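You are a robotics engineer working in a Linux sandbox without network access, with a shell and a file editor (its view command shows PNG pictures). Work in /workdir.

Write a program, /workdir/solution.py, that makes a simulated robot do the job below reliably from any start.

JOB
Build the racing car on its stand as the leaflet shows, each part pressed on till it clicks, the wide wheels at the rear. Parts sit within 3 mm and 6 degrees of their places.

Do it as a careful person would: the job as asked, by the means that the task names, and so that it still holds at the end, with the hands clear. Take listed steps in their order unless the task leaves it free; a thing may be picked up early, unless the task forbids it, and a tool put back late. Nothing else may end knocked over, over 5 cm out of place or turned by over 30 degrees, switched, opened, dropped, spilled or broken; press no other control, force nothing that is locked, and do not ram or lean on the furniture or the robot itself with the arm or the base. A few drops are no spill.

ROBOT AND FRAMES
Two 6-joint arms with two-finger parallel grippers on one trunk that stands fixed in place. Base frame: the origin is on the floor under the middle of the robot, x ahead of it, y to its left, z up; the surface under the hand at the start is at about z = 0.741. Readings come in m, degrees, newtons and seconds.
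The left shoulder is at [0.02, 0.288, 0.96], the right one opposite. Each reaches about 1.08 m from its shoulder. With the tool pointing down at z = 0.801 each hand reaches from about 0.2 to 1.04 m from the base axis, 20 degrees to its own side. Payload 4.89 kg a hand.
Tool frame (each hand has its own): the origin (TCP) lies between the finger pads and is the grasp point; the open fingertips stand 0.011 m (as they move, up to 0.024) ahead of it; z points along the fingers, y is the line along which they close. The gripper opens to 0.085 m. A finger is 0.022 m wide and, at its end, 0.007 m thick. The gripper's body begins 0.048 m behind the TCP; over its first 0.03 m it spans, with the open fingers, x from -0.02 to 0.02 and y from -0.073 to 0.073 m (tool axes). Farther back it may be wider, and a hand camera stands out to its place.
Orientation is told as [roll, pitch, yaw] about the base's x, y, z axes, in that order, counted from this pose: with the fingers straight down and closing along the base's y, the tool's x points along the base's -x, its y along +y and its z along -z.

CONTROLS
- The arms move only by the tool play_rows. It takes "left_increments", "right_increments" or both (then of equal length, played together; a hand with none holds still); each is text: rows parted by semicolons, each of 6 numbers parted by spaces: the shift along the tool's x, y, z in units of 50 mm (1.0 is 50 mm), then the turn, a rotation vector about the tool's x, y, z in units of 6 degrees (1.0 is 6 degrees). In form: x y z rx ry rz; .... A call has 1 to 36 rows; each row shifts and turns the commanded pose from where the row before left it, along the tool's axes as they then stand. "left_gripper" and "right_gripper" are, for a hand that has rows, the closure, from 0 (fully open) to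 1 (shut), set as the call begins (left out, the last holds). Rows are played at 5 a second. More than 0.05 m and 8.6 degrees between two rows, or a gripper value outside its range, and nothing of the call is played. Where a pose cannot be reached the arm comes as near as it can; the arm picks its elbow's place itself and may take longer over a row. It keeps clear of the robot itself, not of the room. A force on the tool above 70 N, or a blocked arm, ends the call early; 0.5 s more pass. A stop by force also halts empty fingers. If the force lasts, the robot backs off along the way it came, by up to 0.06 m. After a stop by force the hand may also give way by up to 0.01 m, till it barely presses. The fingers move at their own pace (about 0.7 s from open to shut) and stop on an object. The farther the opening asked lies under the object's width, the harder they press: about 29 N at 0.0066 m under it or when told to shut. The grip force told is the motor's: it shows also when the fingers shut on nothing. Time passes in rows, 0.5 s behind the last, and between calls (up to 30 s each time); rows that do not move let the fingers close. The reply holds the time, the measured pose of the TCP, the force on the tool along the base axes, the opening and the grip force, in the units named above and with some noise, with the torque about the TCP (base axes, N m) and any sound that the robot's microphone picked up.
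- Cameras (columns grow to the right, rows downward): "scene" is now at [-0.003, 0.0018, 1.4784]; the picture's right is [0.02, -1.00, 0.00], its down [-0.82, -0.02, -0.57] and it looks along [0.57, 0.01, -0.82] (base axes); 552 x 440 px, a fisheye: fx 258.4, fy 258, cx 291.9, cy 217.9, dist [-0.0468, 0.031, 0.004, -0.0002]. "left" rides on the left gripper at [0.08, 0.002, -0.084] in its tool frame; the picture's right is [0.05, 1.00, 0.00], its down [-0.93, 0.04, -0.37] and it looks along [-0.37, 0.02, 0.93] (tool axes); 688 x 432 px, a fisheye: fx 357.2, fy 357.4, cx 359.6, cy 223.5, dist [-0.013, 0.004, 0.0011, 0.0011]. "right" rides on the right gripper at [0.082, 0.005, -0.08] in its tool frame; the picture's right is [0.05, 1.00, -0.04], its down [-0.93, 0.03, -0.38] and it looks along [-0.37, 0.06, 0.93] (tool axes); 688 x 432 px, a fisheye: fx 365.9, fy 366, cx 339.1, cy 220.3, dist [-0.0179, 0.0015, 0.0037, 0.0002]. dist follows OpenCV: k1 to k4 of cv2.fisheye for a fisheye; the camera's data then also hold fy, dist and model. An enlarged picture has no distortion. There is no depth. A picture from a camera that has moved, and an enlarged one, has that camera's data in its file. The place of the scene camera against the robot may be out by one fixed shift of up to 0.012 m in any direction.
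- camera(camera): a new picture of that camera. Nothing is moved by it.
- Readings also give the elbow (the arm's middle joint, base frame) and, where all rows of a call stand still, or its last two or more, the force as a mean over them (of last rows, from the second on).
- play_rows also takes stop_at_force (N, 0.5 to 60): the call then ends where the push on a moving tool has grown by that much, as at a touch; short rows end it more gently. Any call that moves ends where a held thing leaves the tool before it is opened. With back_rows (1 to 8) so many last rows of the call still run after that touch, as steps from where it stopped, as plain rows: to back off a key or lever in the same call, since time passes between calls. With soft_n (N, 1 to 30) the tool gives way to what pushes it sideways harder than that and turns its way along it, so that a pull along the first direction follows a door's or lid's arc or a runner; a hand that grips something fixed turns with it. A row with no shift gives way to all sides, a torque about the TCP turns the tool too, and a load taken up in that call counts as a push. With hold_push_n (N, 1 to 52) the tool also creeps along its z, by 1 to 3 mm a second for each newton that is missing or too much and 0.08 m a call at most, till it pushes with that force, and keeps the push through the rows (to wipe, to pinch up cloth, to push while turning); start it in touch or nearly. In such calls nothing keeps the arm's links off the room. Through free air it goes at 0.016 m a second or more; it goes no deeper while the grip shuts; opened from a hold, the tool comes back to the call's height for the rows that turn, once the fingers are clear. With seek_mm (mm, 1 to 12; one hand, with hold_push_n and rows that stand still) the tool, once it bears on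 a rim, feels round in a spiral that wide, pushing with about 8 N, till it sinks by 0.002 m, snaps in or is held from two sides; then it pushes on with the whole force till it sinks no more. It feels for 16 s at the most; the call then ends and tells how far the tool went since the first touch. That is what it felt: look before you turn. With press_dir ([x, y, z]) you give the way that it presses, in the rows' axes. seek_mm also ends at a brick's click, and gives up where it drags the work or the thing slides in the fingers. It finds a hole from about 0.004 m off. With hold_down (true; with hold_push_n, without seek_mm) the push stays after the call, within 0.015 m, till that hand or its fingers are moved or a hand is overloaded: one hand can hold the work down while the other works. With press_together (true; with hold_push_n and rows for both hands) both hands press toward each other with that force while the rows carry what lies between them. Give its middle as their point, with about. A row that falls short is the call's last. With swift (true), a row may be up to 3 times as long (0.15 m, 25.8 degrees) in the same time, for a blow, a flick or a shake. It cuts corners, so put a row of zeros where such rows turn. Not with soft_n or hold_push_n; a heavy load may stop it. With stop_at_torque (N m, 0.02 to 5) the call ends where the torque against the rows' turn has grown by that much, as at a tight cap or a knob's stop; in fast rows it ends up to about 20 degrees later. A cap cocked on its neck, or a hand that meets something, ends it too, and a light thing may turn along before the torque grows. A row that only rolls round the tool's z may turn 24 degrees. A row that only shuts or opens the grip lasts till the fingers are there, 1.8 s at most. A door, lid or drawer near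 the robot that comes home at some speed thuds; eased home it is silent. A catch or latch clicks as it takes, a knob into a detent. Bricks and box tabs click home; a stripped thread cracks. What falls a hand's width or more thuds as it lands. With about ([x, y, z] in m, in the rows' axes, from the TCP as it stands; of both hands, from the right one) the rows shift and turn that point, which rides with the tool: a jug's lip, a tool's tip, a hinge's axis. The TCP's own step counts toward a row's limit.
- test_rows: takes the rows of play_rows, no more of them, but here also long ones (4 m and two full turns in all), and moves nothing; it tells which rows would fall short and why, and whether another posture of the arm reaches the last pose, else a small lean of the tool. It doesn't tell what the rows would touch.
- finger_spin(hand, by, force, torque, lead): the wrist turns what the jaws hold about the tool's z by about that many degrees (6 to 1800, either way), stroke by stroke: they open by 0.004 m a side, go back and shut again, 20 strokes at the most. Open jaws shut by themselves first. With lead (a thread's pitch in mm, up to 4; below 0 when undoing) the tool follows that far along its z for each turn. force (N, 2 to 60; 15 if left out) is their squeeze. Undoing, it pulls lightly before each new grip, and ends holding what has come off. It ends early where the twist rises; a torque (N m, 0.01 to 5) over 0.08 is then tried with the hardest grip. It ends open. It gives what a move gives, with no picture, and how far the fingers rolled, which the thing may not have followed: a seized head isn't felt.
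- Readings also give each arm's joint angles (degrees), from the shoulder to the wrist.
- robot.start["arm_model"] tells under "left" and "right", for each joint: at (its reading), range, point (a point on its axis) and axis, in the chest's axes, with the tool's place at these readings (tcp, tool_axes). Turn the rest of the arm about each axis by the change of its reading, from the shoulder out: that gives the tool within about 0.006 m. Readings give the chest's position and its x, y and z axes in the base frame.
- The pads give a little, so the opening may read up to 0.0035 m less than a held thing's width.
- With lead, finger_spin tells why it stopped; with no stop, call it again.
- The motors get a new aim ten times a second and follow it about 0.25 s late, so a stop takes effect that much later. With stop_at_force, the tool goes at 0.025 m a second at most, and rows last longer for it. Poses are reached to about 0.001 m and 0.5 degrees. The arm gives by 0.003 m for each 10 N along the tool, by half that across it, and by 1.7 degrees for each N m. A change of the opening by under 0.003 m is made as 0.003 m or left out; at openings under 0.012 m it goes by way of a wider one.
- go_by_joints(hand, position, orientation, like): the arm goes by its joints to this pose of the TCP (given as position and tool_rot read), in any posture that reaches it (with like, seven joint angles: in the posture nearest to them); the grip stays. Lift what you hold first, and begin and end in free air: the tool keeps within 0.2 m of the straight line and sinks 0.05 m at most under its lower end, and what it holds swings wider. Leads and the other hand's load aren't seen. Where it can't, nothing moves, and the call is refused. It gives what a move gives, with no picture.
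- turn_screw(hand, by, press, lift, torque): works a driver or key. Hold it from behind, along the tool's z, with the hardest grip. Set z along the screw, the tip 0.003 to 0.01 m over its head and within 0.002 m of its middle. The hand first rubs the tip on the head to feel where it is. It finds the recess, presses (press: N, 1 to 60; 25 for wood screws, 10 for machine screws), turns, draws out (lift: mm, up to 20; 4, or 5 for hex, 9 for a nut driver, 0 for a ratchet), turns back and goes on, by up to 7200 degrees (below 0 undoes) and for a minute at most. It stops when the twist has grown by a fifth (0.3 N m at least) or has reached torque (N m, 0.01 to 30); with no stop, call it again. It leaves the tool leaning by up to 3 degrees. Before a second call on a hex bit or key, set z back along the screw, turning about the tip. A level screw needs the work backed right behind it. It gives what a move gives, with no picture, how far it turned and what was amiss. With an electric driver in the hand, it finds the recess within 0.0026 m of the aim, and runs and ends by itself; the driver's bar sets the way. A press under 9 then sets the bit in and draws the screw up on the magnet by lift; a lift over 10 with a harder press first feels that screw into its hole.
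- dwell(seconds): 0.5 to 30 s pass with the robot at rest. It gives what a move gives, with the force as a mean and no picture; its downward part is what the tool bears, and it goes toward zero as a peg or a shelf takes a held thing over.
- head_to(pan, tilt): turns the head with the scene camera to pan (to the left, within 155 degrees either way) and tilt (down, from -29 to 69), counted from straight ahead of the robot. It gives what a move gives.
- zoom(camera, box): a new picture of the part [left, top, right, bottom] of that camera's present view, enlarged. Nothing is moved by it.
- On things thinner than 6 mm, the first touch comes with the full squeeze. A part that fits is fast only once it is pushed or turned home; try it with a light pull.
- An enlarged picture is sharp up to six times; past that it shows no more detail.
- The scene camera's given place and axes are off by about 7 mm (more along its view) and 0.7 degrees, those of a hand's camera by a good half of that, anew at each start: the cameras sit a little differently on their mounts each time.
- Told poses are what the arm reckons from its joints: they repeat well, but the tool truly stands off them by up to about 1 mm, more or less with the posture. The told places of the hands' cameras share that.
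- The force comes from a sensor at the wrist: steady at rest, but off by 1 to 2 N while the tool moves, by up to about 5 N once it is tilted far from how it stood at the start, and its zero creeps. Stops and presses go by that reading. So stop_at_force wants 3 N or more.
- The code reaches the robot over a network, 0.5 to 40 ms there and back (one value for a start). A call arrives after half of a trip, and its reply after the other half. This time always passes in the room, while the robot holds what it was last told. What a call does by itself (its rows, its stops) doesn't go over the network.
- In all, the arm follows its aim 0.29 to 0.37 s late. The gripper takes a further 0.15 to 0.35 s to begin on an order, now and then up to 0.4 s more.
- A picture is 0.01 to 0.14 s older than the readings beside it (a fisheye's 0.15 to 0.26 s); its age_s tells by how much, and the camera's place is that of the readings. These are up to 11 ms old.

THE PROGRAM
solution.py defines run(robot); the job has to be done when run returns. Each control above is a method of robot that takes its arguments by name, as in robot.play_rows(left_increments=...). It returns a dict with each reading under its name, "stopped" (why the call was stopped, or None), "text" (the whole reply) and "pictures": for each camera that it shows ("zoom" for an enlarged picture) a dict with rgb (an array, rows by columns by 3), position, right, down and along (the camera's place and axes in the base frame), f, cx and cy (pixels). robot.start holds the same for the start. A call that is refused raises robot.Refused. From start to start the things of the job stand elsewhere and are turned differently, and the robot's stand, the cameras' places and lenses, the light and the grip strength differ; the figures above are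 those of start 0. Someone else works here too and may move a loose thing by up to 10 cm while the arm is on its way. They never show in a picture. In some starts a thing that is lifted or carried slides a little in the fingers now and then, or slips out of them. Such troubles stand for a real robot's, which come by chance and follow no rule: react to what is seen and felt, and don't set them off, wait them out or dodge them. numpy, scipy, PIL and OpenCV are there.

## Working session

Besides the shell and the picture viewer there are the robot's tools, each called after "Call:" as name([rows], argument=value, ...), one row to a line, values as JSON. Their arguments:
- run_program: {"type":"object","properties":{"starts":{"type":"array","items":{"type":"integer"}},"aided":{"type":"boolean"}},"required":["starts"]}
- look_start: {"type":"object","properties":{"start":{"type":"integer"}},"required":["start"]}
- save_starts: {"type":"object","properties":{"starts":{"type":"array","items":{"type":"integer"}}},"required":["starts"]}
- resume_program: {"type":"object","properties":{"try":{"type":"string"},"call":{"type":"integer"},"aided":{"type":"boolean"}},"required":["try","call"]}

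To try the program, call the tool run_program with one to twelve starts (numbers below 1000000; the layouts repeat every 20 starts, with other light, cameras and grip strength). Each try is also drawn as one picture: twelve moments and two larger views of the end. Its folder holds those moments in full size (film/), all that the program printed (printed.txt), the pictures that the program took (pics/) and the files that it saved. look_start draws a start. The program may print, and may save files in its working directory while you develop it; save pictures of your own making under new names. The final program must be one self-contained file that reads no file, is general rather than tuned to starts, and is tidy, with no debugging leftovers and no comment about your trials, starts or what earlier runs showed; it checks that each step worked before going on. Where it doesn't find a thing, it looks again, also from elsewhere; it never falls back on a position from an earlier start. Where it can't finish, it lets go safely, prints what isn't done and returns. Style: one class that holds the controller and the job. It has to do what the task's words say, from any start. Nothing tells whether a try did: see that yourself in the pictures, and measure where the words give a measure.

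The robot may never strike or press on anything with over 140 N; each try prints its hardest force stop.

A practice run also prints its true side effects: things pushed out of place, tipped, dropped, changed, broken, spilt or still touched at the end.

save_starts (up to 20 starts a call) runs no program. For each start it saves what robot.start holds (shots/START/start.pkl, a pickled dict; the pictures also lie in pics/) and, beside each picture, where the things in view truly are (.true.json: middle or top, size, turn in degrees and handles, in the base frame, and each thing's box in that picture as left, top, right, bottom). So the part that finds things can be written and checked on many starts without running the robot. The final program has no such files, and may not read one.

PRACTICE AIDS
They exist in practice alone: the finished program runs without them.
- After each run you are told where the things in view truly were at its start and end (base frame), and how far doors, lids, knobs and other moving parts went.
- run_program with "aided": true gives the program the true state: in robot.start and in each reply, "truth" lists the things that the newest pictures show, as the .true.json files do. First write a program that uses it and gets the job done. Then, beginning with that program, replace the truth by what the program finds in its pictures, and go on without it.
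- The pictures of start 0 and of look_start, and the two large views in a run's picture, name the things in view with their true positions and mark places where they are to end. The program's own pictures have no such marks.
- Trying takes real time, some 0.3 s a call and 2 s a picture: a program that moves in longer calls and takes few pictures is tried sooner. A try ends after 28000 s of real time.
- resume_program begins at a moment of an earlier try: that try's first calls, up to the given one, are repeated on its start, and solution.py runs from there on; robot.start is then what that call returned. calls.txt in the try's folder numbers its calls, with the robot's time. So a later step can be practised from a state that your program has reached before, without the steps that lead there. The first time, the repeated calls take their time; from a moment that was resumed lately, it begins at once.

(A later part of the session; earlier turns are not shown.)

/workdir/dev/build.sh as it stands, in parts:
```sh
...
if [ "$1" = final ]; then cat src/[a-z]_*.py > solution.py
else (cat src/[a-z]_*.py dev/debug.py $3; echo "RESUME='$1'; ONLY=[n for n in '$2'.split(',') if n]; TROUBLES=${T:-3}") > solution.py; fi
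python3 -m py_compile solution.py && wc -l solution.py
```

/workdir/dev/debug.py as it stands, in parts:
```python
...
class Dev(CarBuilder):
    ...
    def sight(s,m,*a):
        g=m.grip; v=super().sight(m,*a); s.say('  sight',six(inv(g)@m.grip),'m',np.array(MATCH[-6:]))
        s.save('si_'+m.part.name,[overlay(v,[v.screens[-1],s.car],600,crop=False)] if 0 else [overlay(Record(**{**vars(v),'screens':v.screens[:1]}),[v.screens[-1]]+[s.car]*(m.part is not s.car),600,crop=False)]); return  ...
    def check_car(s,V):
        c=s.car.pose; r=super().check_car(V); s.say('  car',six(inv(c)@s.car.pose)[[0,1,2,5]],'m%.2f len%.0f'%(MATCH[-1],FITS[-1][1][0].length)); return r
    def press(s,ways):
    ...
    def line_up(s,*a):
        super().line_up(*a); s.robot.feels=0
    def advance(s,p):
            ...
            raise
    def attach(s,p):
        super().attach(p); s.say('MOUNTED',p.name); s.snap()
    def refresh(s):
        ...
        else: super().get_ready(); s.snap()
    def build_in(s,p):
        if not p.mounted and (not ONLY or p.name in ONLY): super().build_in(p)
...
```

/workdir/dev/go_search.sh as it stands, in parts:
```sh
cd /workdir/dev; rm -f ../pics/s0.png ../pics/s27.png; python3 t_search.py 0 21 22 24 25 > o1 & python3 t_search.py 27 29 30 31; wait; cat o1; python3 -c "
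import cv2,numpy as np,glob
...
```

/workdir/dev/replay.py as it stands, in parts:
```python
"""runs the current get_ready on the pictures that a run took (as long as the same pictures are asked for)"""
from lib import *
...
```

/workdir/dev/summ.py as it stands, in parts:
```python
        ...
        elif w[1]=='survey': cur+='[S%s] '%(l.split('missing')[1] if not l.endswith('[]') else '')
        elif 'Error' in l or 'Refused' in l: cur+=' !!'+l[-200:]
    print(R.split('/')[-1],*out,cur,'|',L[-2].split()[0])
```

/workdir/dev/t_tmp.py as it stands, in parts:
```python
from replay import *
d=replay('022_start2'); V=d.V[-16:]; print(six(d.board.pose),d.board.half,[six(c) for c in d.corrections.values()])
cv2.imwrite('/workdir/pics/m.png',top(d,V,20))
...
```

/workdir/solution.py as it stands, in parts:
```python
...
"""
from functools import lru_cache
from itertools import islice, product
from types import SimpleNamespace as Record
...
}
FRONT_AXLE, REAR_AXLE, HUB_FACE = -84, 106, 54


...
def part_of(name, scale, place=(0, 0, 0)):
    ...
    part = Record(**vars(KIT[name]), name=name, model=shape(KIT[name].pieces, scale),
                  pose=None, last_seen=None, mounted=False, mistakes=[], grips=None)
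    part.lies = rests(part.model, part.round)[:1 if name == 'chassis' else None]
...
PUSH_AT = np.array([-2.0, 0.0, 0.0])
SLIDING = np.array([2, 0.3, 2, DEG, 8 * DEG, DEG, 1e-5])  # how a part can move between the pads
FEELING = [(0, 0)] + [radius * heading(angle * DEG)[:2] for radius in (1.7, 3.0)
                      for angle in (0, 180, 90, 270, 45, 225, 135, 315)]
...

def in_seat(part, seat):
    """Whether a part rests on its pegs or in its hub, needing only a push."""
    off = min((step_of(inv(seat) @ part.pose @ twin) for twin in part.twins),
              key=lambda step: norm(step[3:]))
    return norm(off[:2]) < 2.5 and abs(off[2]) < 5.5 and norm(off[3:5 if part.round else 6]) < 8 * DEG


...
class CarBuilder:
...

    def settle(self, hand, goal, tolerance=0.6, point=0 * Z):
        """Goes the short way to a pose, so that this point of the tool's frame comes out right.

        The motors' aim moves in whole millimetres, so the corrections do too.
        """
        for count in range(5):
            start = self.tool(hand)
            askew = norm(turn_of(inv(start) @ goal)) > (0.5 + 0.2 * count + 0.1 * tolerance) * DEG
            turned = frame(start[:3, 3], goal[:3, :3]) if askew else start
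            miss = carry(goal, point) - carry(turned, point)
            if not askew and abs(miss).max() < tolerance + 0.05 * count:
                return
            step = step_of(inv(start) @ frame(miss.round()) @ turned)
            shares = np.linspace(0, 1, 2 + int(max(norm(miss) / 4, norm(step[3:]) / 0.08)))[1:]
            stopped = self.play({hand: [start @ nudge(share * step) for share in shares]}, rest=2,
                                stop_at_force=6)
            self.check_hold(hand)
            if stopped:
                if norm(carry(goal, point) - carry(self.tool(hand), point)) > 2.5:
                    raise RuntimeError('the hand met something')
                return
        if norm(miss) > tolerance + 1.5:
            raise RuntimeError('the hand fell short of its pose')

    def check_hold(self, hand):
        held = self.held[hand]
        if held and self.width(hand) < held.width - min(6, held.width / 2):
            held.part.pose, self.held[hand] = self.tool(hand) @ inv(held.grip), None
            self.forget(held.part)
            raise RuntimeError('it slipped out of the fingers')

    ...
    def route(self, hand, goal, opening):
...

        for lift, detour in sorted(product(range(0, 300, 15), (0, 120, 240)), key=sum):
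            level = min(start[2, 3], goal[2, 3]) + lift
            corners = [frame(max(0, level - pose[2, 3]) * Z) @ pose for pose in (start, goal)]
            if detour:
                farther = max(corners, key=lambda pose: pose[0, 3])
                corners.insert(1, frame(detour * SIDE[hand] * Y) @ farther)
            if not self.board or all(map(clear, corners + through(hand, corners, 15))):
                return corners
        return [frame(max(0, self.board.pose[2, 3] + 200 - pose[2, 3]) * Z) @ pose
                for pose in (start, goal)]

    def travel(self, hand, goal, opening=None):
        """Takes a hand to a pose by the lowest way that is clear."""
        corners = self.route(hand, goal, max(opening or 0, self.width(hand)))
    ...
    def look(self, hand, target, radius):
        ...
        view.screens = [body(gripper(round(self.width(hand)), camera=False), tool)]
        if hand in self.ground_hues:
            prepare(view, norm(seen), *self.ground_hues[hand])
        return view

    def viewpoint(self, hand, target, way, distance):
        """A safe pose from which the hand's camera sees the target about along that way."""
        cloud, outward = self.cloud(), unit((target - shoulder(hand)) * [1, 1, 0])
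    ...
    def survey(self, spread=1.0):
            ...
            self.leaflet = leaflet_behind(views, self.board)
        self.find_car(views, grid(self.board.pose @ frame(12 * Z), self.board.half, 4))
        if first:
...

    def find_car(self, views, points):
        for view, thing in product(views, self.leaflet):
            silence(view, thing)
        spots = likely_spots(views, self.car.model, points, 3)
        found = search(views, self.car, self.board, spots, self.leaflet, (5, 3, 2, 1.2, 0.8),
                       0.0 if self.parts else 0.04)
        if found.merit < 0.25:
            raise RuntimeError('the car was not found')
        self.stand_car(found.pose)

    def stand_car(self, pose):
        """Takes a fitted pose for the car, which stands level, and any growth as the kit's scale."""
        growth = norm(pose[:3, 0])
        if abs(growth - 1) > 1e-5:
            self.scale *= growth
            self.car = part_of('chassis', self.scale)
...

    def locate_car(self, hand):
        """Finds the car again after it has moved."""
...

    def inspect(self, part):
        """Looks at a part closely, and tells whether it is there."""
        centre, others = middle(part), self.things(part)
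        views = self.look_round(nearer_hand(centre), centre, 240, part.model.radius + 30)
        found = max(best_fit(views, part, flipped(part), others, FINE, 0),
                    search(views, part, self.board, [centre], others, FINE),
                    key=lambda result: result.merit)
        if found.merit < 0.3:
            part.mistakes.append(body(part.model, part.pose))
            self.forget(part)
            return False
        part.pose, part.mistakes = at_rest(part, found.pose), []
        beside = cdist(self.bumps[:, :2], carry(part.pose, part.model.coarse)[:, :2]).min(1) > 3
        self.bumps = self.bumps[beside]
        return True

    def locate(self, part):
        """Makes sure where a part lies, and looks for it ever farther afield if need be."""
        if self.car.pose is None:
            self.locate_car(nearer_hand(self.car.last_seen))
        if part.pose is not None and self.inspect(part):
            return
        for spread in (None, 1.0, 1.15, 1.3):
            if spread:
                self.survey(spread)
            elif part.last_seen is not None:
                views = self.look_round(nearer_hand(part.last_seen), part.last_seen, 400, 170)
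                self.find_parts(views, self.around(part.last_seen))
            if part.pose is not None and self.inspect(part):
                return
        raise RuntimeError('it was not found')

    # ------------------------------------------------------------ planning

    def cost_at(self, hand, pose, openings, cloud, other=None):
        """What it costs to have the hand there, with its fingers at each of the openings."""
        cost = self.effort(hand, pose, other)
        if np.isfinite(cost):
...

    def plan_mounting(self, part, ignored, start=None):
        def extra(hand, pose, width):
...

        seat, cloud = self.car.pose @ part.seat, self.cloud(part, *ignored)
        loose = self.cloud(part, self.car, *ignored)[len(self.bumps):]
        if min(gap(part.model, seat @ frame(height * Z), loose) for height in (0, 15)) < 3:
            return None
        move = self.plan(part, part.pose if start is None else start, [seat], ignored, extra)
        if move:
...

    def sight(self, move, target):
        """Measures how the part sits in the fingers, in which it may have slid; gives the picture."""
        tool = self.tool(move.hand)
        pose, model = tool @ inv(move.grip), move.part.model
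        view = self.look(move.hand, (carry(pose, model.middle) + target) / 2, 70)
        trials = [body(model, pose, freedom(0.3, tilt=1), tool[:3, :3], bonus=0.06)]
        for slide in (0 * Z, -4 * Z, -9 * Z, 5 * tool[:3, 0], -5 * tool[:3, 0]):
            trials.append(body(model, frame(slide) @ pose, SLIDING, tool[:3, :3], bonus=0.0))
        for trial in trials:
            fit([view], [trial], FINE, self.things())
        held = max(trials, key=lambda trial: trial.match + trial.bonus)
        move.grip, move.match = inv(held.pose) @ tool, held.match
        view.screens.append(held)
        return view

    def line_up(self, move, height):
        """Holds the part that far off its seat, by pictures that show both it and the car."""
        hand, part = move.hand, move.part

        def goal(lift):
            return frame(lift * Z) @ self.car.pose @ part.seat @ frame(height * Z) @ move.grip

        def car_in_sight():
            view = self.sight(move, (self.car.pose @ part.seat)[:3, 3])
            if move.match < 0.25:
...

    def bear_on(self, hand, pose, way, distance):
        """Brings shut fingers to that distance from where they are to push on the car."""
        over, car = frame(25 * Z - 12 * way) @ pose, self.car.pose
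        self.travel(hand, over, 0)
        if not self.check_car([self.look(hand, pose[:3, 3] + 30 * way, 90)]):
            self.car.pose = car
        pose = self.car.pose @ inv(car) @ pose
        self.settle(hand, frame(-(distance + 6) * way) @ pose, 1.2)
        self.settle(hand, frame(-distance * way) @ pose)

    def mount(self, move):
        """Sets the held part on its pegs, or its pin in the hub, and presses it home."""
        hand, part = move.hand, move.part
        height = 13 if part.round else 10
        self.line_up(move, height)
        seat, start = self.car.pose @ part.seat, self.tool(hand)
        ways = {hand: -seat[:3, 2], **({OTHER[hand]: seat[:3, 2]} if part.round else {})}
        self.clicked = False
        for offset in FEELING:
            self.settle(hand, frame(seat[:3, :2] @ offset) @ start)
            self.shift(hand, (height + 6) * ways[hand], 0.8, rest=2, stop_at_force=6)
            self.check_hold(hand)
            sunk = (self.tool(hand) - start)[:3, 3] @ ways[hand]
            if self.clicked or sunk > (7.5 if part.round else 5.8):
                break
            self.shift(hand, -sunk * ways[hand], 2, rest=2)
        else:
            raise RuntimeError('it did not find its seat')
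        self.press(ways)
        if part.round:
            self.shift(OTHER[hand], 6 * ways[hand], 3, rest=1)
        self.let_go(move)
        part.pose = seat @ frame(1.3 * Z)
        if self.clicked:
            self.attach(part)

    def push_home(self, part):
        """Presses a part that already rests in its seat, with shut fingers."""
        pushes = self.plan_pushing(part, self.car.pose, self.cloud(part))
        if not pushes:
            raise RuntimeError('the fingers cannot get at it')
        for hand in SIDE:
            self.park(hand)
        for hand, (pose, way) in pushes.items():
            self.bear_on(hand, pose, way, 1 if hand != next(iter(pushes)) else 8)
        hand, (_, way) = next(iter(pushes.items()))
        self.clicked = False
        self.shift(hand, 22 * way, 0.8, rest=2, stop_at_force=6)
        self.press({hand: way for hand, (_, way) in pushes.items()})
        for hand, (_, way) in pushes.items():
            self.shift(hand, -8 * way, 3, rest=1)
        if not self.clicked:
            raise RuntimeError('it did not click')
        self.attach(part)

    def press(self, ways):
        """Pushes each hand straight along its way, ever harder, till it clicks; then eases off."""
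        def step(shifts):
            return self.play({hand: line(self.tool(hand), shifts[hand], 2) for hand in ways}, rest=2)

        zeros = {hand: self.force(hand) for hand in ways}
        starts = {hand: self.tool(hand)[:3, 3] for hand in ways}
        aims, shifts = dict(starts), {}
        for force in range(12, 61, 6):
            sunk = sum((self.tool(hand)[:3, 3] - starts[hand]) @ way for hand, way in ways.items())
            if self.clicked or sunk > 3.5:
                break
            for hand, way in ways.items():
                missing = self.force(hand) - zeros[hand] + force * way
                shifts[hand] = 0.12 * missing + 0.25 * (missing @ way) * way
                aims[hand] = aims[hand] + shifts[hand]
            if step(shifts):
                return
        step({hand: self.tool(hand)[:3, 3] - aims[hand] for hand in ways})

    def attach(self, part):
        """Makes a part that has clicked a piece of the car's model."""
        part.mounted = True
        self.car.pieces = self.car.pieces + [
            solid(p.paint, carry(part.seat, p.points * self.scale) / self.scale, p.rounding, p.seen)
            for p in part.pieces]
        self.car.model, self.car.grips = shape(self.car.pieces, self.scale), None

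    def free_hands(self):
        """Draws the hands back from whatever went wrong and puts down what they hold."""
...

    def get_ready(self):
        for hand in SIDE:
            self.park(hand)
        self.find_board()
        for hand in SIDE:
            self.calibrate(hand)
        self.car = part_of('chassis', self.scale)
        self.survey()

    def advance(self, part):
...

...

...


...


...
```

```bash
cd /workdir && cp -r src /tmp/src_022 && cat > /tmp/e1.py <<'E'
import sys; sys.path.insert(0,'/workdir/dev')
from ed import *
A,B,C,C2,D,E,F,G=['src/'+n+'.py' for n in 'a_geom b_models c_vision c_vision2 d_arm e_motion f_seeing g_job'.split()]
sub(A,'from itertools import islice, product','from itertools import product')
sub(A,'from functools import lru_cache','from contextlib import suppress\nfrom functools import lru_cache')
sub(B,'FRONT_AXLE, REAR_AXLE, HUB_FACE = -84, 106, 54','FRONT_AXLE, REAR_AXLE, HUB_FACE = -84, 106, 54\nFOOTING = -97, 113  # a push that aims beyond this stretch of the stand tips the car')
sub(D,'''SLIDING = np.array([2, 0.3, 2, DEG, 8 * DEG, DEG, 1e-5])  # how a part can move between the pads
''','''SLIDING = [0.5, 0.3, 2, DEG, 8 * DEG, DEG]  # how a part moves between the pads; z is downhill
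HOVER = 13.0  # how far off its seat a part is lined up
''')
sub(D,'''def in_seat(part, seat):
    """Whether a part rests on its pegs or in its hub, needing only a push."""
    off = min((step_of(inv(seat) @ part.pose @ twin) for twin in part.twins),
              key=lambda step: norm(step[3:]))
    return norm(off[:2]) < 2.5 and abs(off[2]) < 5.5 and norm(off[3:5 if part.round else 6]) < 8 * DEG
''','''def proudness(part, car):
    """How far a part that is on its pegs or in its hub stands off its seat; else infinite."""
    off = min((step_of(inv(car @ part.seat) @ part.pose @ twin) for twin in part.twins),
              key=lambda step: norm(step[3:]))
    straight = norm(off[3:5 if part.round else 6]) < 8 * DEG
    return off[2] if straight and norm(off[:2]) < 2.5 and abs(off[2]) < 5.5 else np.inf
''')
put(E,'settle','''
    def settle(self, hand, goal, tolerance=0.6, point=0 * Z):
        """Goes the short way to a pose, so that this point of the tool's frame comes out right.

        The motors' aim moves in whole millimetres, so the corrections do too. A jolt can feel
        like a touch, so a touch counts only if a slower move ends in it again.
        """
        stopped = False
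        for count in range(6):
            start = self.tool(hand)
            askew = norm(turn_of(inv(start) @ goal)) > (0.5 + 0.2 * count + 0.1 * tolerance) * DEG
            turned = frame(start[:3, 3], goal[:3, :3]) if askew else start
            miss = carry(goal, point) - carry(turned, point)
            if not askew and abs(miss).max() < tolerance + 0.05 * count:
                return
            step, slowly = step_of(inv(start) @ frame(miss.round()) @ turned), stopped
            rows = 1 + int(max(norm(miss) / 3.3, norm(step[3:]) / 0.06) * (2.5 if slowly else 1))
            shares = np.sin(np.linspace(0, np.pi / 2, rows + 1)[1:]) ** 2
            stopped = self.play({hand: [start @ nudge(share * step) for share in shares]}, rest=2,
                                stop_at_force=8)
            self.check_hold(hand)
            if stopped and slowly:
                if norm(carry(goal, point) - carry(self.tool(hand), point)) > 2.5:
                    raise RuntimeError('the hand met something')
                return
        if norm(carry(goal, point) - carry(self.tool(hand), point)) > tolerance + 1.5:
            raise RuntimeError('the hand fell short of its pose')
''')
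sub(E,'''            self.forget(held.part)
''','''            if held.part is not self.car:
                self.forget(held.part)
''')
sub(E,'''        for lift, detour in sorted(product(range(0, 300, 15), (0, 120, 240)), key=sum):
            level = min(start[2, 3], goal[2, 3]) + lift
            corners = [frame(max(0, level - pose[2, 3]) * Z) @ pose for pose in (start, goal)]
''','''        def raised(level):
            return [frame(max(0, level - pose[2, 3]) * Z) @ pose for pose in (start, goal)]

        if not self.board:
            return [start, goal]
        lowest = np.median([start[2, 3], goal[2, 3], self.board.pose[2, 3] + 140])
        for lift, detour in sorted(product(range(0, 300, 15), (0, 120, 240)), key=sum):
            corners = raised(lowest + lift)
''')
sub(E,'''            if not self.board or all(map(clear, corners + through(hand, corners, 15))):
                return corners
        return [frame(max(0, self.board.pose[2, 3] + 200 - pose[2, 3]) * Z) @ pose
                for pose in (start, goal)]
''','''            if all(map(clear, corners + through(hand, corners, 15))):
                return corners
        return raised(self.board.pose[2, 3] + 200)
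''')
sub(E,'"""Takes a hand to a pose by the lowest way that is clear."""','"""Takes a hand to a pose: up, across, and down with a feel for what it meets."""')
sub(F,'''        if hand in self.ground_hues:
            prepare(view, norm(seen), *self.ground_hues[hand])
        return view
''','''        if hand in self.ground_hues:
            prepare(view, norm(seen), *self.ground_hues[hand])
        if held := self.held[hand]:
            view.screens.append(body(held.part.model, tool @ inv(held.grip)))
        return view
''')
put(F,'find_car','''
    def find_car(self, views, points):
        for view, thing in product(views, self.leaflet):
            silence(view, thing)
        best = Record(merit=0.25, pose=None)
        for spot in likely_spots(views, self.car.model, points, 10):
            found = search(views, self.car, self.board, [spot], self.leaflet, (5, 3, 2, 1.2, 0.8),
                           0.0 if self.parts else 0.04)
            best = found if found.merit > best.merit else best
            if best.merit > 0.7:
                break
        if best.pose is None:
            raise RuntimeError('the car was not found')
        self.stand_car(best.pose)
''')
put(F,'check_car','''
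    def check_car(self, views, least=0.3):
        """Takes the car's exact pose from views that show enough of it. False if it has moved."""
        car = body(self.car.model, self.car.pose, freedom(3, 0.3, swing=3))
        fit(views, [car], (5, *FINE), self.things(self.car))
        if car.length > 200 and car.match > least:
            self.car.pose = car.pose
        return car.length < 200 or car.match > least
''')
put(F,'locate_car','''
    def locate_car(self, hand=None):
        """Finds the car again after it may have moved."""
        centre = middle(self.car)
        hand = hand or nearer_hand(centre)
        tool = self.tool(hand)
        self.travel(hand, frame(max(0, centre[2] + 150 - tool[2, 3]) * Z) @ tool)
        self.find_car(self.look_round(hand, centre, 400, 240), self.around(centre))
''')
put(F,'inspect','''
    def inspect(self, part):
        """Looks at a part closely, and tells whether it is there."""
        if part.pose is None:
            return False
        centre = middle(part)
        views = self.look_round(nearer_hand(centre), centre, 240, part.model.radius + 30)
        if not self.check_car(views, 0.25):
            self.locate_car()
        others = self.things(part)
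        found = max(best_fit(views, part, flipped(part), others, FINE, 0),
                    search(views, part, self.board, [centre], others, FINE),
                    key=lambda result: result.merit)
        if found.merit < 0.3:
            part.mistakes.append(body(part.model, part.pose))
            self.forget(part)
            return False
        part.pose, part.mistakes = at_rest(part, found.pose), []
        if not part.round or abs(part.pose[2, 2]) > 0.3:
            outline = carry(part.pose, part.model.coarse)[:, :2]
            self.bumps = self.bumps[cdist(self.bumps[:, :2], outline).min(1) > 3]
        return True
''')
put(F,'locate','''
    def locate(self, part):
        """Makes sure where a part lies, and looks for it ever farther afield if need be."""
        if self.inspect(part):
            return
        if (spot := part.last_seen) is not None:
            if norm((spot - (self.car.pose @ part.seat)[:3, 3])[:2]) < 120:
                self.locate_car()
                part.pose = self.car.pose @ part.seat
                if self.inspect(part):
                    return
                part.mistakes.pop()
            self.find_parts(self.look_round(nearer_hand(spot), spot, 400, 170), self.around(spot))
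            if self.inspect(part):
                return
        for spread in (1.0, 1.15, 1.3):
            self.survey(spread)
            if self.inspect(part):
                return
        raise RuntimeError('it was not found')
''')
put(G,'sight','''
    def sight(self, move, target):
        """Measures how the part sits in the fingers, where it may have slid; gives the picture.

        One picture hardly tells size from distance, so the part may seem to grow a little.
        """
        tool = self.tool(move.hand)
        pose, model = tool @ inv(move.grip), move.part.model
        view = self.look(move.hand, (carry(pose, model.middle) + target) / 2, 70)
        view.screens.pop()
        level = unit(np.cross(tool[:3, 1], Z))
        axes = np.c_[level, tool[:3, 1], np.cross(level, tool[:3, 1])]
        trials = [body(model, pose, freedom(0.3, tilt=1), bonus=0.06)]
        trials += [body(model, frame(slide * axes[:, 2]) @ pose, np.r_[SLIDING, 0], axes, bonus=0)
                   for slide in (0, -4, -9, 4)]
        for trial in trials:
            trial.spread[6] = 0.3 / model.radius
            fit([view], [trial], FINE, self.things())
        held = max(trials, key=lambda trial: trial.match + trial.bonus)
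        held.pose = frame(middle(held), unit(held.pose[:3, :3])) @ frame(-model.middle)
        move.grip, move.match = inv(held.pose) @ tool, held.match
        view.screens.append(held)
        return view
''')
put(G,'line_up','''
    def hovering(self, move):
        """The hand's pose as it holds the part lined up with its seat."""
        return self.car.pose @ move.part.seat @ frame(HOVER * Z) @ move.grip

    def come_over(self, move):
        """Brings the part high over the car, and makes sure from there where the car stands."""
        hand, seat = move.hand, move.part.seat[:3, 3]
        for least in (0.4, 0.3):
            if not np.isfinite(self.effort(hand, self.hovering(move))):
                raise RuntimeError('its seat is out of reach with this grip')
            for lift, inward in [(90, 1), (90, 0.5), (90, 0), (60, 0), (28, 0)]:
                aside = -inward * seat[1] * self.car.pose[:3, 1]
                pose = frame(lift * Z + aside) @ self.hovering(move)
                if np.isfinite(self.effort(hand, pose)):
                    break
            self.go(hand, pose)
            view = self.look(hand, carry(self.car.pose, seat * [0.5, 0, 1]), 120)
            if self.check_car([view], least):
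                return
            self.locate_car(hand)
        raise RuntimeError('the car was lost from sight')

    def line_up(self, move):
        """Holds the part just off its seat, by pictures of both. False if the car moved away."""
        def car_in_sight():
            view = self.sight(move, (self.car.pose @ part.seat)[:3, 3])
            if move.match < 0.25:
                raise RuntimeError('it sits askew in the fingers')
            return self.check_car([view])

        hand, part = move.hand, move.part
        self.come_over(move)
        if not self.seat_is_free(part) or self.room(self.hovering(move), move.width, self.cloud()) < 0:
            raise RuntimeError('something is in the way to its seat')
        self.travel(hand, frame(25 * Z) @ self.hovering(move))
        if not car_in_sight():
            return False
        self.settle(hand, frame(25 * Z) @ self.hovering(move), 1)
        self.settle(hand, self.hovering(move), 1)
        if part.round:
            cost, pose = self.backing(part, self.car.pose, hand, self.hovering(move), self.cloud())
            if not np.isfinite(cost):
                raise RuntimeError('the other hand cannot back the axle')
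            if not self.bear_on(OTHER[hand], pose, (self.car.pose @ part.seat)[:3, 2], 1):
                return False
        if not car_in_sight():
            return False
        tip = carry(inv(move.grip), part.model.cloud[:, 2].min() * Z)
        self.settle(hand, self.hovering(move), point=tip)
        return True
''')
put(G,'bear_on','''
    def bear_on(self, hand, pose, way, distance):
        """Brings shut fingers to that distance from where they are to push on the car.

        The hand goes by its own picture of the car. False if the car has moved away.
        """
        car = self.car.pose
        self.travel(hand, frame(25 * Z - 12 * way) @ pose, 0)
        if not self.check_car([self.look(hand, pose[:3, 3] + 30 * way, 90)]):
            return False
        pose, self.car.pose = self.car.pose @ inv(car) @ pose, car
        self.settle(hand, frame(-(distance + 6) * way) @ pose, 1.2)
        self.settle(hand, frame(-distance * way) @ pose)
        return True

    def feel(self, move, offsets):
        """Tries places round the aim, and tells whether the part sank into its seat at one.

        A part that has slid in the fingers touches early, so the depths are also compared.
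        """
        hand, seat, start = move.hand, self.car.pose @ move.part.seat, self.tool(move.hand)
        way, depths, queue = -seat[:3, 2], {}, list(range(len(offsets)))
        self.clicked = False
        while queue:
            k = queue.pop(0)
            self.settle(hand, frame(seat[:3, :2] @ offsets[k]) @ start)
            touched = self.shift(hand, (HOVER + 8) * way, 0.8, rest=2,
                                 stop_at_force=6 if move.part.round else 8)
            self.check_hold(hand)
            depths[k] = (self.tool(hand) - start)[:3, 3] @ way
            enough = min(HOVER - 4.5, min(depths.values()) + (6 if move.part.round else 3.8))
            if self.clicked or touched and depths[k] > enough:
                return True
            self.shift(hand, -max(depths[k], 3) * way, 2, rest=2)
            if not touched:
                return False
            queue = [j for j in depths if depths[j] > enough][:1] + queue
        return False
''')
put(G,'mount','''
    def mount(self, move):
        """Sets the held part on its pegs, or its pin in the hub, and presses it home."""
        hand, part = move.hand, move.part
        if not any(self.line_up(move) and self.feel(move, FEELING[:count]) for count in (9, 17, 9)):
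            raise RuntimeError('it did not find its seat')
        seat, way = self.car.pose @ part.seat, self.thrust(part)
        self.press({hand: way, OTHER[hand]: -way} if part.round else {hand: way})
        if part.round:
            self.shift(OTHER[hand], 6 * way, 3, rest=1)
        self.let_go(move)
        part.pose = seat @ frame(1.3 * Z)
        if self.clicked:
            self.attach(part)

    def thrust(self, part):
        """The way in which to press a part so that the car doesn't tip."""
        if part.round:
            return -(self.car.pose @ part.seat)[:3, 2]
        top = carry(part.seat, PUSH_AT + part.model.cloud[:, 2].max() * Z)
        foot = np.clip(top[0], *np.multiply(FOOTING, self.scale)) * X
        return self.car.pose[:3, :3] @ unit(foot - top)
''')
put(G,'push_home','''
    def push_home(self, part):
        """Presses a part that already rests in its seat, with shut fingers."""
        flush = proudness(part, self.car.pose) < 0.6
        pushes = self.plan_pushing(part, self.car.pose, self.cloud(part))
        if not pushes:
            raise RuntimeError('the fingers cannot get at it')
        hand, (_, way) = next(iter(pushes.items()))
        for each in SIDE:
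            self.park(each)
        if not all(self.bear_on(each, *pushes[each], 8 if each == hand else 1) for each in pushes):
            raise RuntimeError('the car has moved')
        self.clicked, thrust = False, self.thrust(part)
        self.shift(hand, 22 * way, 0.8, rest=2, stop_at_force=6)
        firm = self.press({each: thrust if each == hand else -thrust for each in pushes})
        for each, (_, way) in pushes.items():
            self.shift(each, -8 * way, 3, rest=1)
        part.firm_pushes += firm and flush
        if not self.clicked and part.firm_pushes < 2:
            raise RuntimeError('it did not click')
        self.attach(part)
''')
put(G,'press','''
    def press(self, ways):
        """Pushes each hand along its way, ever harder, till it clicks; then eases off.

        Tells whether the hardest push was borne without anything giving way.
        """
        def step(shifts):
            paths = {hand: line(self.tool(hand), shifts[hand], 2) for hand in ways}
            return self.play(paths, rest=2)

        zeros = {hand: self.force(hand) for hand in ways}
        starts = {hand: self.tool(hand)[:3, 3] for hand in ways}
        aims, shifts, borne = dict(starts), {}, True
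        for force in [*range(12, 61, 6), 60]:
            sunk = sum((self.tool(hand)[:3, 3] - starts[hand]) @ way for hand, way in ways.items())
            if self.clicked or sunk > 3.5:
                borne = False
                break
            for hand, way in ways.items():
                missing = self.force(hand) - zeros[hand] + force * way
                along = self.tool(hand)[:3, 2] if len(ways) == 1 else way
                shifts[hand] = 0.14 * missing + 0.23 * (missing @ along) * along
                aims[hand] = aims[hand] + shifts[hand]
            if step(shifts):
                return not self.clicked
        step({hand: self.tool(hand)[:3, 3] - aims[hand] for hand in ways})
        return borne
''')
sub(B,'mounted=False, mistakes=[], grips=None)','mounted=False, mistakes=[], grips=None, firm_pushes=0)')
put(G,'attach','''
    def attach(self, part, mounted=True):
        """Makes a part that has clicked a piece of the car's model, or takes it out again."""
        part.mounted, pieces = mounted, list(self.car.pieces)
        for each in self.parts:
            seat = frame(each.seat[:3, 3] / self.scale, each.seat[:3, :3])
            pieces += [solid(p.paint, carry(seat, p.points), p.rounding, p.seen)
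                       for p in each.pieces if each.mounted]
        self.car.model, self.car.grips = shape(pieces, self.scale), None
''')
sub(G,'''        seat, cloud = self.car.pose @ part.seat, self.cloud(part, *ignored)
        loose = self.cloud(part, self.car, *ignored)[len(self.bumps):]
        if min(gap(part.model, seat @ frame(height * Z), loose) for height in (0, 15)) < 3:
            return None
''','''        if not self.seat_is_free(part, *ignored):
            return None
        seat, cloud = self.car.pose @ part.seat, self.cloud(part, *ignored)
''')
sub(G,'''    def plan_mounting(self''','''    def seat_is_free(self, part, *ignored):
        seat = self.car.pose @ part.seat
        loose = self.cloud(part, self.car, *ignored)[len(self.bumps):]
        return all(gap(part.model, seat @ frame(height * Z), loose) > 3 for height in (0, 15))

    def plan_mounting(self''')
put(G,'free_hands','''
    def put_back(self, move):
        """Puts a held part down as it lay: at its old place if that is clear, else nearby."""
        part, cloud = move.part, self.cloud()
        part.pose = move.start
        lying = carry(move.start, part.model.cloud)
        foot = np.r_[middle(part)[:2], lying[:, 2].min()]
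        for place in [foot, *self.free_places(part, [])]:
            move.goal = frame(place - foot) @ move.start
            cost = self.cost_at(move.hand, frame(3 * Z) @ move.goal @ move.grip, [move.width + 6], cloud)
            if np.isfinite(cost) and gap(part.model, move.goal, cloud[len(self.bumps):]) > 3:
                break
        self.put_down(move)

    def free_hands(self):
        """Draws the hands back from whatever went wrong and puts down what they hold."""
        for hand in sorted(SIDE, key=lambda hand: self.held[hand] is not None):
            move, tool = self.held[hand], self.tool(hand)
            if move:
                self.put_back(move)
            elif self.board and self.room(tool, self.width(hand), self.cloud()) < 14:
                self.shift(hand, -35 * tool[:3, 2], 6, rest=1)
''')
put(G,'get_ready','''
    def get_ready(self):
        for hand in SIDE:
            self.park(hand)
        self.find_board()
        for hand in SIDE:
            self.calibrate(hand)
        self.car = part_of('chassis', self.scale)
        for spread in (1.0, 0.85, 1.15):
            with suppress(RuntimeError):
                return self.survey(spread)
        raise RuntimeError('the chassis was not found')
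''')
sub(G,'if in_seat(part, self.car.pose @ part.seat):','if np.isfinite(proudness(part, self.car.pose)):')
put(G,'build_in','''
    def build_in(self, part):
        """Works on a part till it has clicked, starting afresh when something goes wrong."""
        self.choose_nearer(part)
        troubles, troubled = 0, False
        for _ in range(14):
            try:
                if troubled:
                    self.free_hands()
                    if troubles % 2 == 0:
                        self.survey()
                troubled = False
                self.advance(part)
            except (RuntimeError, self.robot.Refused) as error:
                troubles, troubled = troubles + 1, True
                print(f'{part.name}: {error}')
            if part.mounted:
                return
        raise RuntimeError(f'the {part.name} could not be put on')

    def gone_from_car(self):
        """The parts that pictures of the finished car don't show in their seats."""
        centre = middle(self.car)
        views = self.look_round(nearer_hand(centre), centre, 330, 170)
        if not self.check_car(views, 0.4):
            self.find_car(views, self.around(centre))
        seated = [body(part.model, self.car.pose @ part.seat, freedom(0.5, tilt=1))
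                  for part in self.parts]
        chassis_ = body(shape(self.car.pieces, self.scale), self.car.pose)
        fit(views, seated, FINE[1:-1], [chassis_], slack=0.15)
        return [part for part, seen in zip(self.parts, seated)
                if seen.length > 150 and seen.match < 0.25]

    def withdraw(self):
        """Leaves the hands empty and clear of the work."""
        with suppress(RuntimeError, self.robot.Refused):
            self.free_hands()
        for hand in SIDE:
            with suppress(RuntimeError, self.robot.Refused):
                if self.held[hand]:
                    self.shift(hand, -self.heights(self.tool(hand)[:3, 3]) * Z, 2, stop_at_force=6)
                    self.let_go(self.held[hand])
                self.park(hand)
''')
put(G,'run','''
    def run(self):
        try:
            self.get_ready()
            for part in self.parts:
                self.build_in(part)
            gone = self.gone_from_car()
            for part in gone:
                self.attach(part, False)
                part.pose = self.car.pose @ part.seat
            for part in gone:
                self.build_in(part)
            print('The car is built.')
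        except (RuntimeError, self.robot.Refused) as error:
            left = [part.name for part in self.parts if not part.mounted]
            print(f'Stopped because {error}. Not done:',
                  ', '.join(left) or ('the last check' if self.parts else 'the whole car'))
        finally:
            self.withdraw()
''')
E
python3 /tmp/e1.py && python3 - <<'E'
import sys; sys.path.insert(0,'/workdir/dev')
from ed import *
sub('dev/debug.py','''def check_car(s,V):
        c=s.car.pose; r=super().check_car(V); s.say(''','''def check_car(s,V,*a):
        c=s.car.pose; r=super().check_car(V,*a)
        if FITS[-1][1][0].length<20: return r
        s.say(''')
sub('dev/debug.py','MATCH[-6:]','MATCH[-5:]')
sub('dev/debug.py','super().line_up(*a); s.robot.feels=0','r=super().line_up(*a); s.robot.feels=0; r or s.say("LOST"); return r\n    def feel(s,*a):\n        r=super().feel(*a); r or s.say("NOFEEL"); return r\n    def locate_car(s,*a):\n        c=s.car.pose; super().locate_car(*a); s.say("CARMOVE",six(inv(c)@s.car.pose)[[0,1,5]].round())\n    def gone_from_car(s):\n        r=super().gone_from_car(); s.say("final",[p.name for p in r],np.array(MATCH[-13:]),[round(t.length) for t in FITS[-1][1]]); return r')
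sub('dev/debug.py','''def attach(s,p):
        super().attach(p);''','''def attach(s,p,*a):
        super().attach(p,*a);''')
sub('dev/summ.py',"        elif 'Error' in l","        elif w[1] in('LOST','NOFEEL','CARMOVE'): cur+=' <%s> '%' '.join(w)\n        elif w[1]=='final': cur+=' FINAL'+l.split('final')[1].split(']')[0]+']'\n        elif 'Error' in l")
E
T=5 dev/build.sh; python3 -m pyflakes solution.py 2>/dev/null | head; cd dev; cat > /tmp/t.py <<'E'
import sys; sys.path.insert(0,'/workdir/dev')
from replay import *
t=time.time(); d=replay('022_start2'); print(six(d.car.pose),d.scale,time.time()-t)
for n in KIT:
    p=part_of(n,.96); p.grips=grips_of(p); print(n,[(tuple(l[2,:3].round(1)+0),c) for l,c in zip(p.lies,turnovers(p))])
E
python3 /tmp/t.py | sed 's/np.float64//g; s/[()]//g'
```

```text
2204 solution.py
list index out of range
[ 685.29   13.95  758.48   -0.     -0.   -170.9 ] 0.9926282465662414 36.42569446563721
chassis [0.0, 0.0, 1.0, 0.0]
nose [0.0, 0.0, 1.0, 0.0, -1.0, 0.0, 0.0, 1.0, 1.0, 0.0, 0.0, 1.0, 0.1, 0.0, -1.0, 2.0]
wing [0.0, 0.0, 1.0, 0.0, 0.0, 0.7, 0.7, 1.0, 0.0, -0.7, 0.7, 1.0, -1.0, 0.0, 0.1, 1.0, 1.0, 0.0, 0.1, 1.0, 0.2, 0.0, -1.0, 2.0]
engine [0.0, 0.0, 1.0, 0.0, 0.0, -0.9, 0.4, 1.0, 0.0, 0.9, 0.4, 1.0, 1.0, 0.0, 0.0, 1.0, -1.0, 0.0, 0.0, 1.0, 0.0, 0.0, -1.0, 2.0]
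rear wheel [1.0, 0.0, 0.0, 0.0, 0.4, 0.0, 0.9, 1.0, 0.0, 0.0, -1.0, 1.0]
front wheel [1.0, 0.0, 0.0, 0.0, 0.4, 0.0, 0.9, 1.0, 0.0, 0.0, -1.0, 1.0, 0.0, 0.0, 1.0, 1.0]
dashboard [0.0, 0.0, 1.0, 0.0, -0.8, 0.0, 0.6, 1.0, -1.0, 0.0, 0.0, 1.0, 1.0, 0.0, 0.0, 1.0, 0.0, 1.0, 0.0, 1.0, 0.0, -1.0, 0.0, 1.0, -0.5, -0.5, -0.7, 2.0, -0.4, 0.6, -0.7, 2.0, 0.0, 0.6, -0.8, 2.0, 0.0, -0.6, -0.8, 2.0, 0.0, 0.0, -1.0, 2.0]
seat [0.0, 0.0, 1.0, 0.0, 0.0, 1.0, 0.0, 1.0, 0.0, -1.0, 0.0, 1.0, -1.0, 0.0, 0.0, 1.0, 0.7, 0.0, -0.7, inf]
intake [0.0, 0.0, 1.0, 0.0, 0.0, -1.0, 0.0, 1.0, 0.0, 1.0, 0.0, 1.0, -1.0, 0.0, 0.0, 1.0, 1.0, 0.0, 0.0, 1.0, 0.0, 0.0, -1.0, 2.0]
gearbox [0.0, 0.0, 1.0, 0.0, 0.0, -1.0, 0.0, 1.0, 0.0, 1.0, 0.0, 1.0, -1.0, 0.0, 0.0, 1.0, 1.0, 0.0, 0.0, 1.0, -0.8, 0.0, -0.6, 2.0, -0.2, -0.4, -0.9, 2.0, -0.2, 0.4, -0.9, 2.0, 0.0, 0.0, -1.0, 2.0]
radiator [0.0, 0.0, 1.0, 0.0, -1.0, 0.0, 0.0, 1.0, 1.0, 0.0, 0.0, 1.0, 0.0, -1.0, 0.0, 1.0, 0.0, 1.0, 0.0, 1.0, 0.0, 0.0, -1.0, 2.0]
hoop [0.0, 0.0, 1.0, 0.0, -1.0, 0.0, 0.0, 1.0, 1.0, 0.0, 0.0, 1.0, 0.0, 1.0, -0.1, 1.0, 0.0, -1.0, -0.1, 1.0]
```

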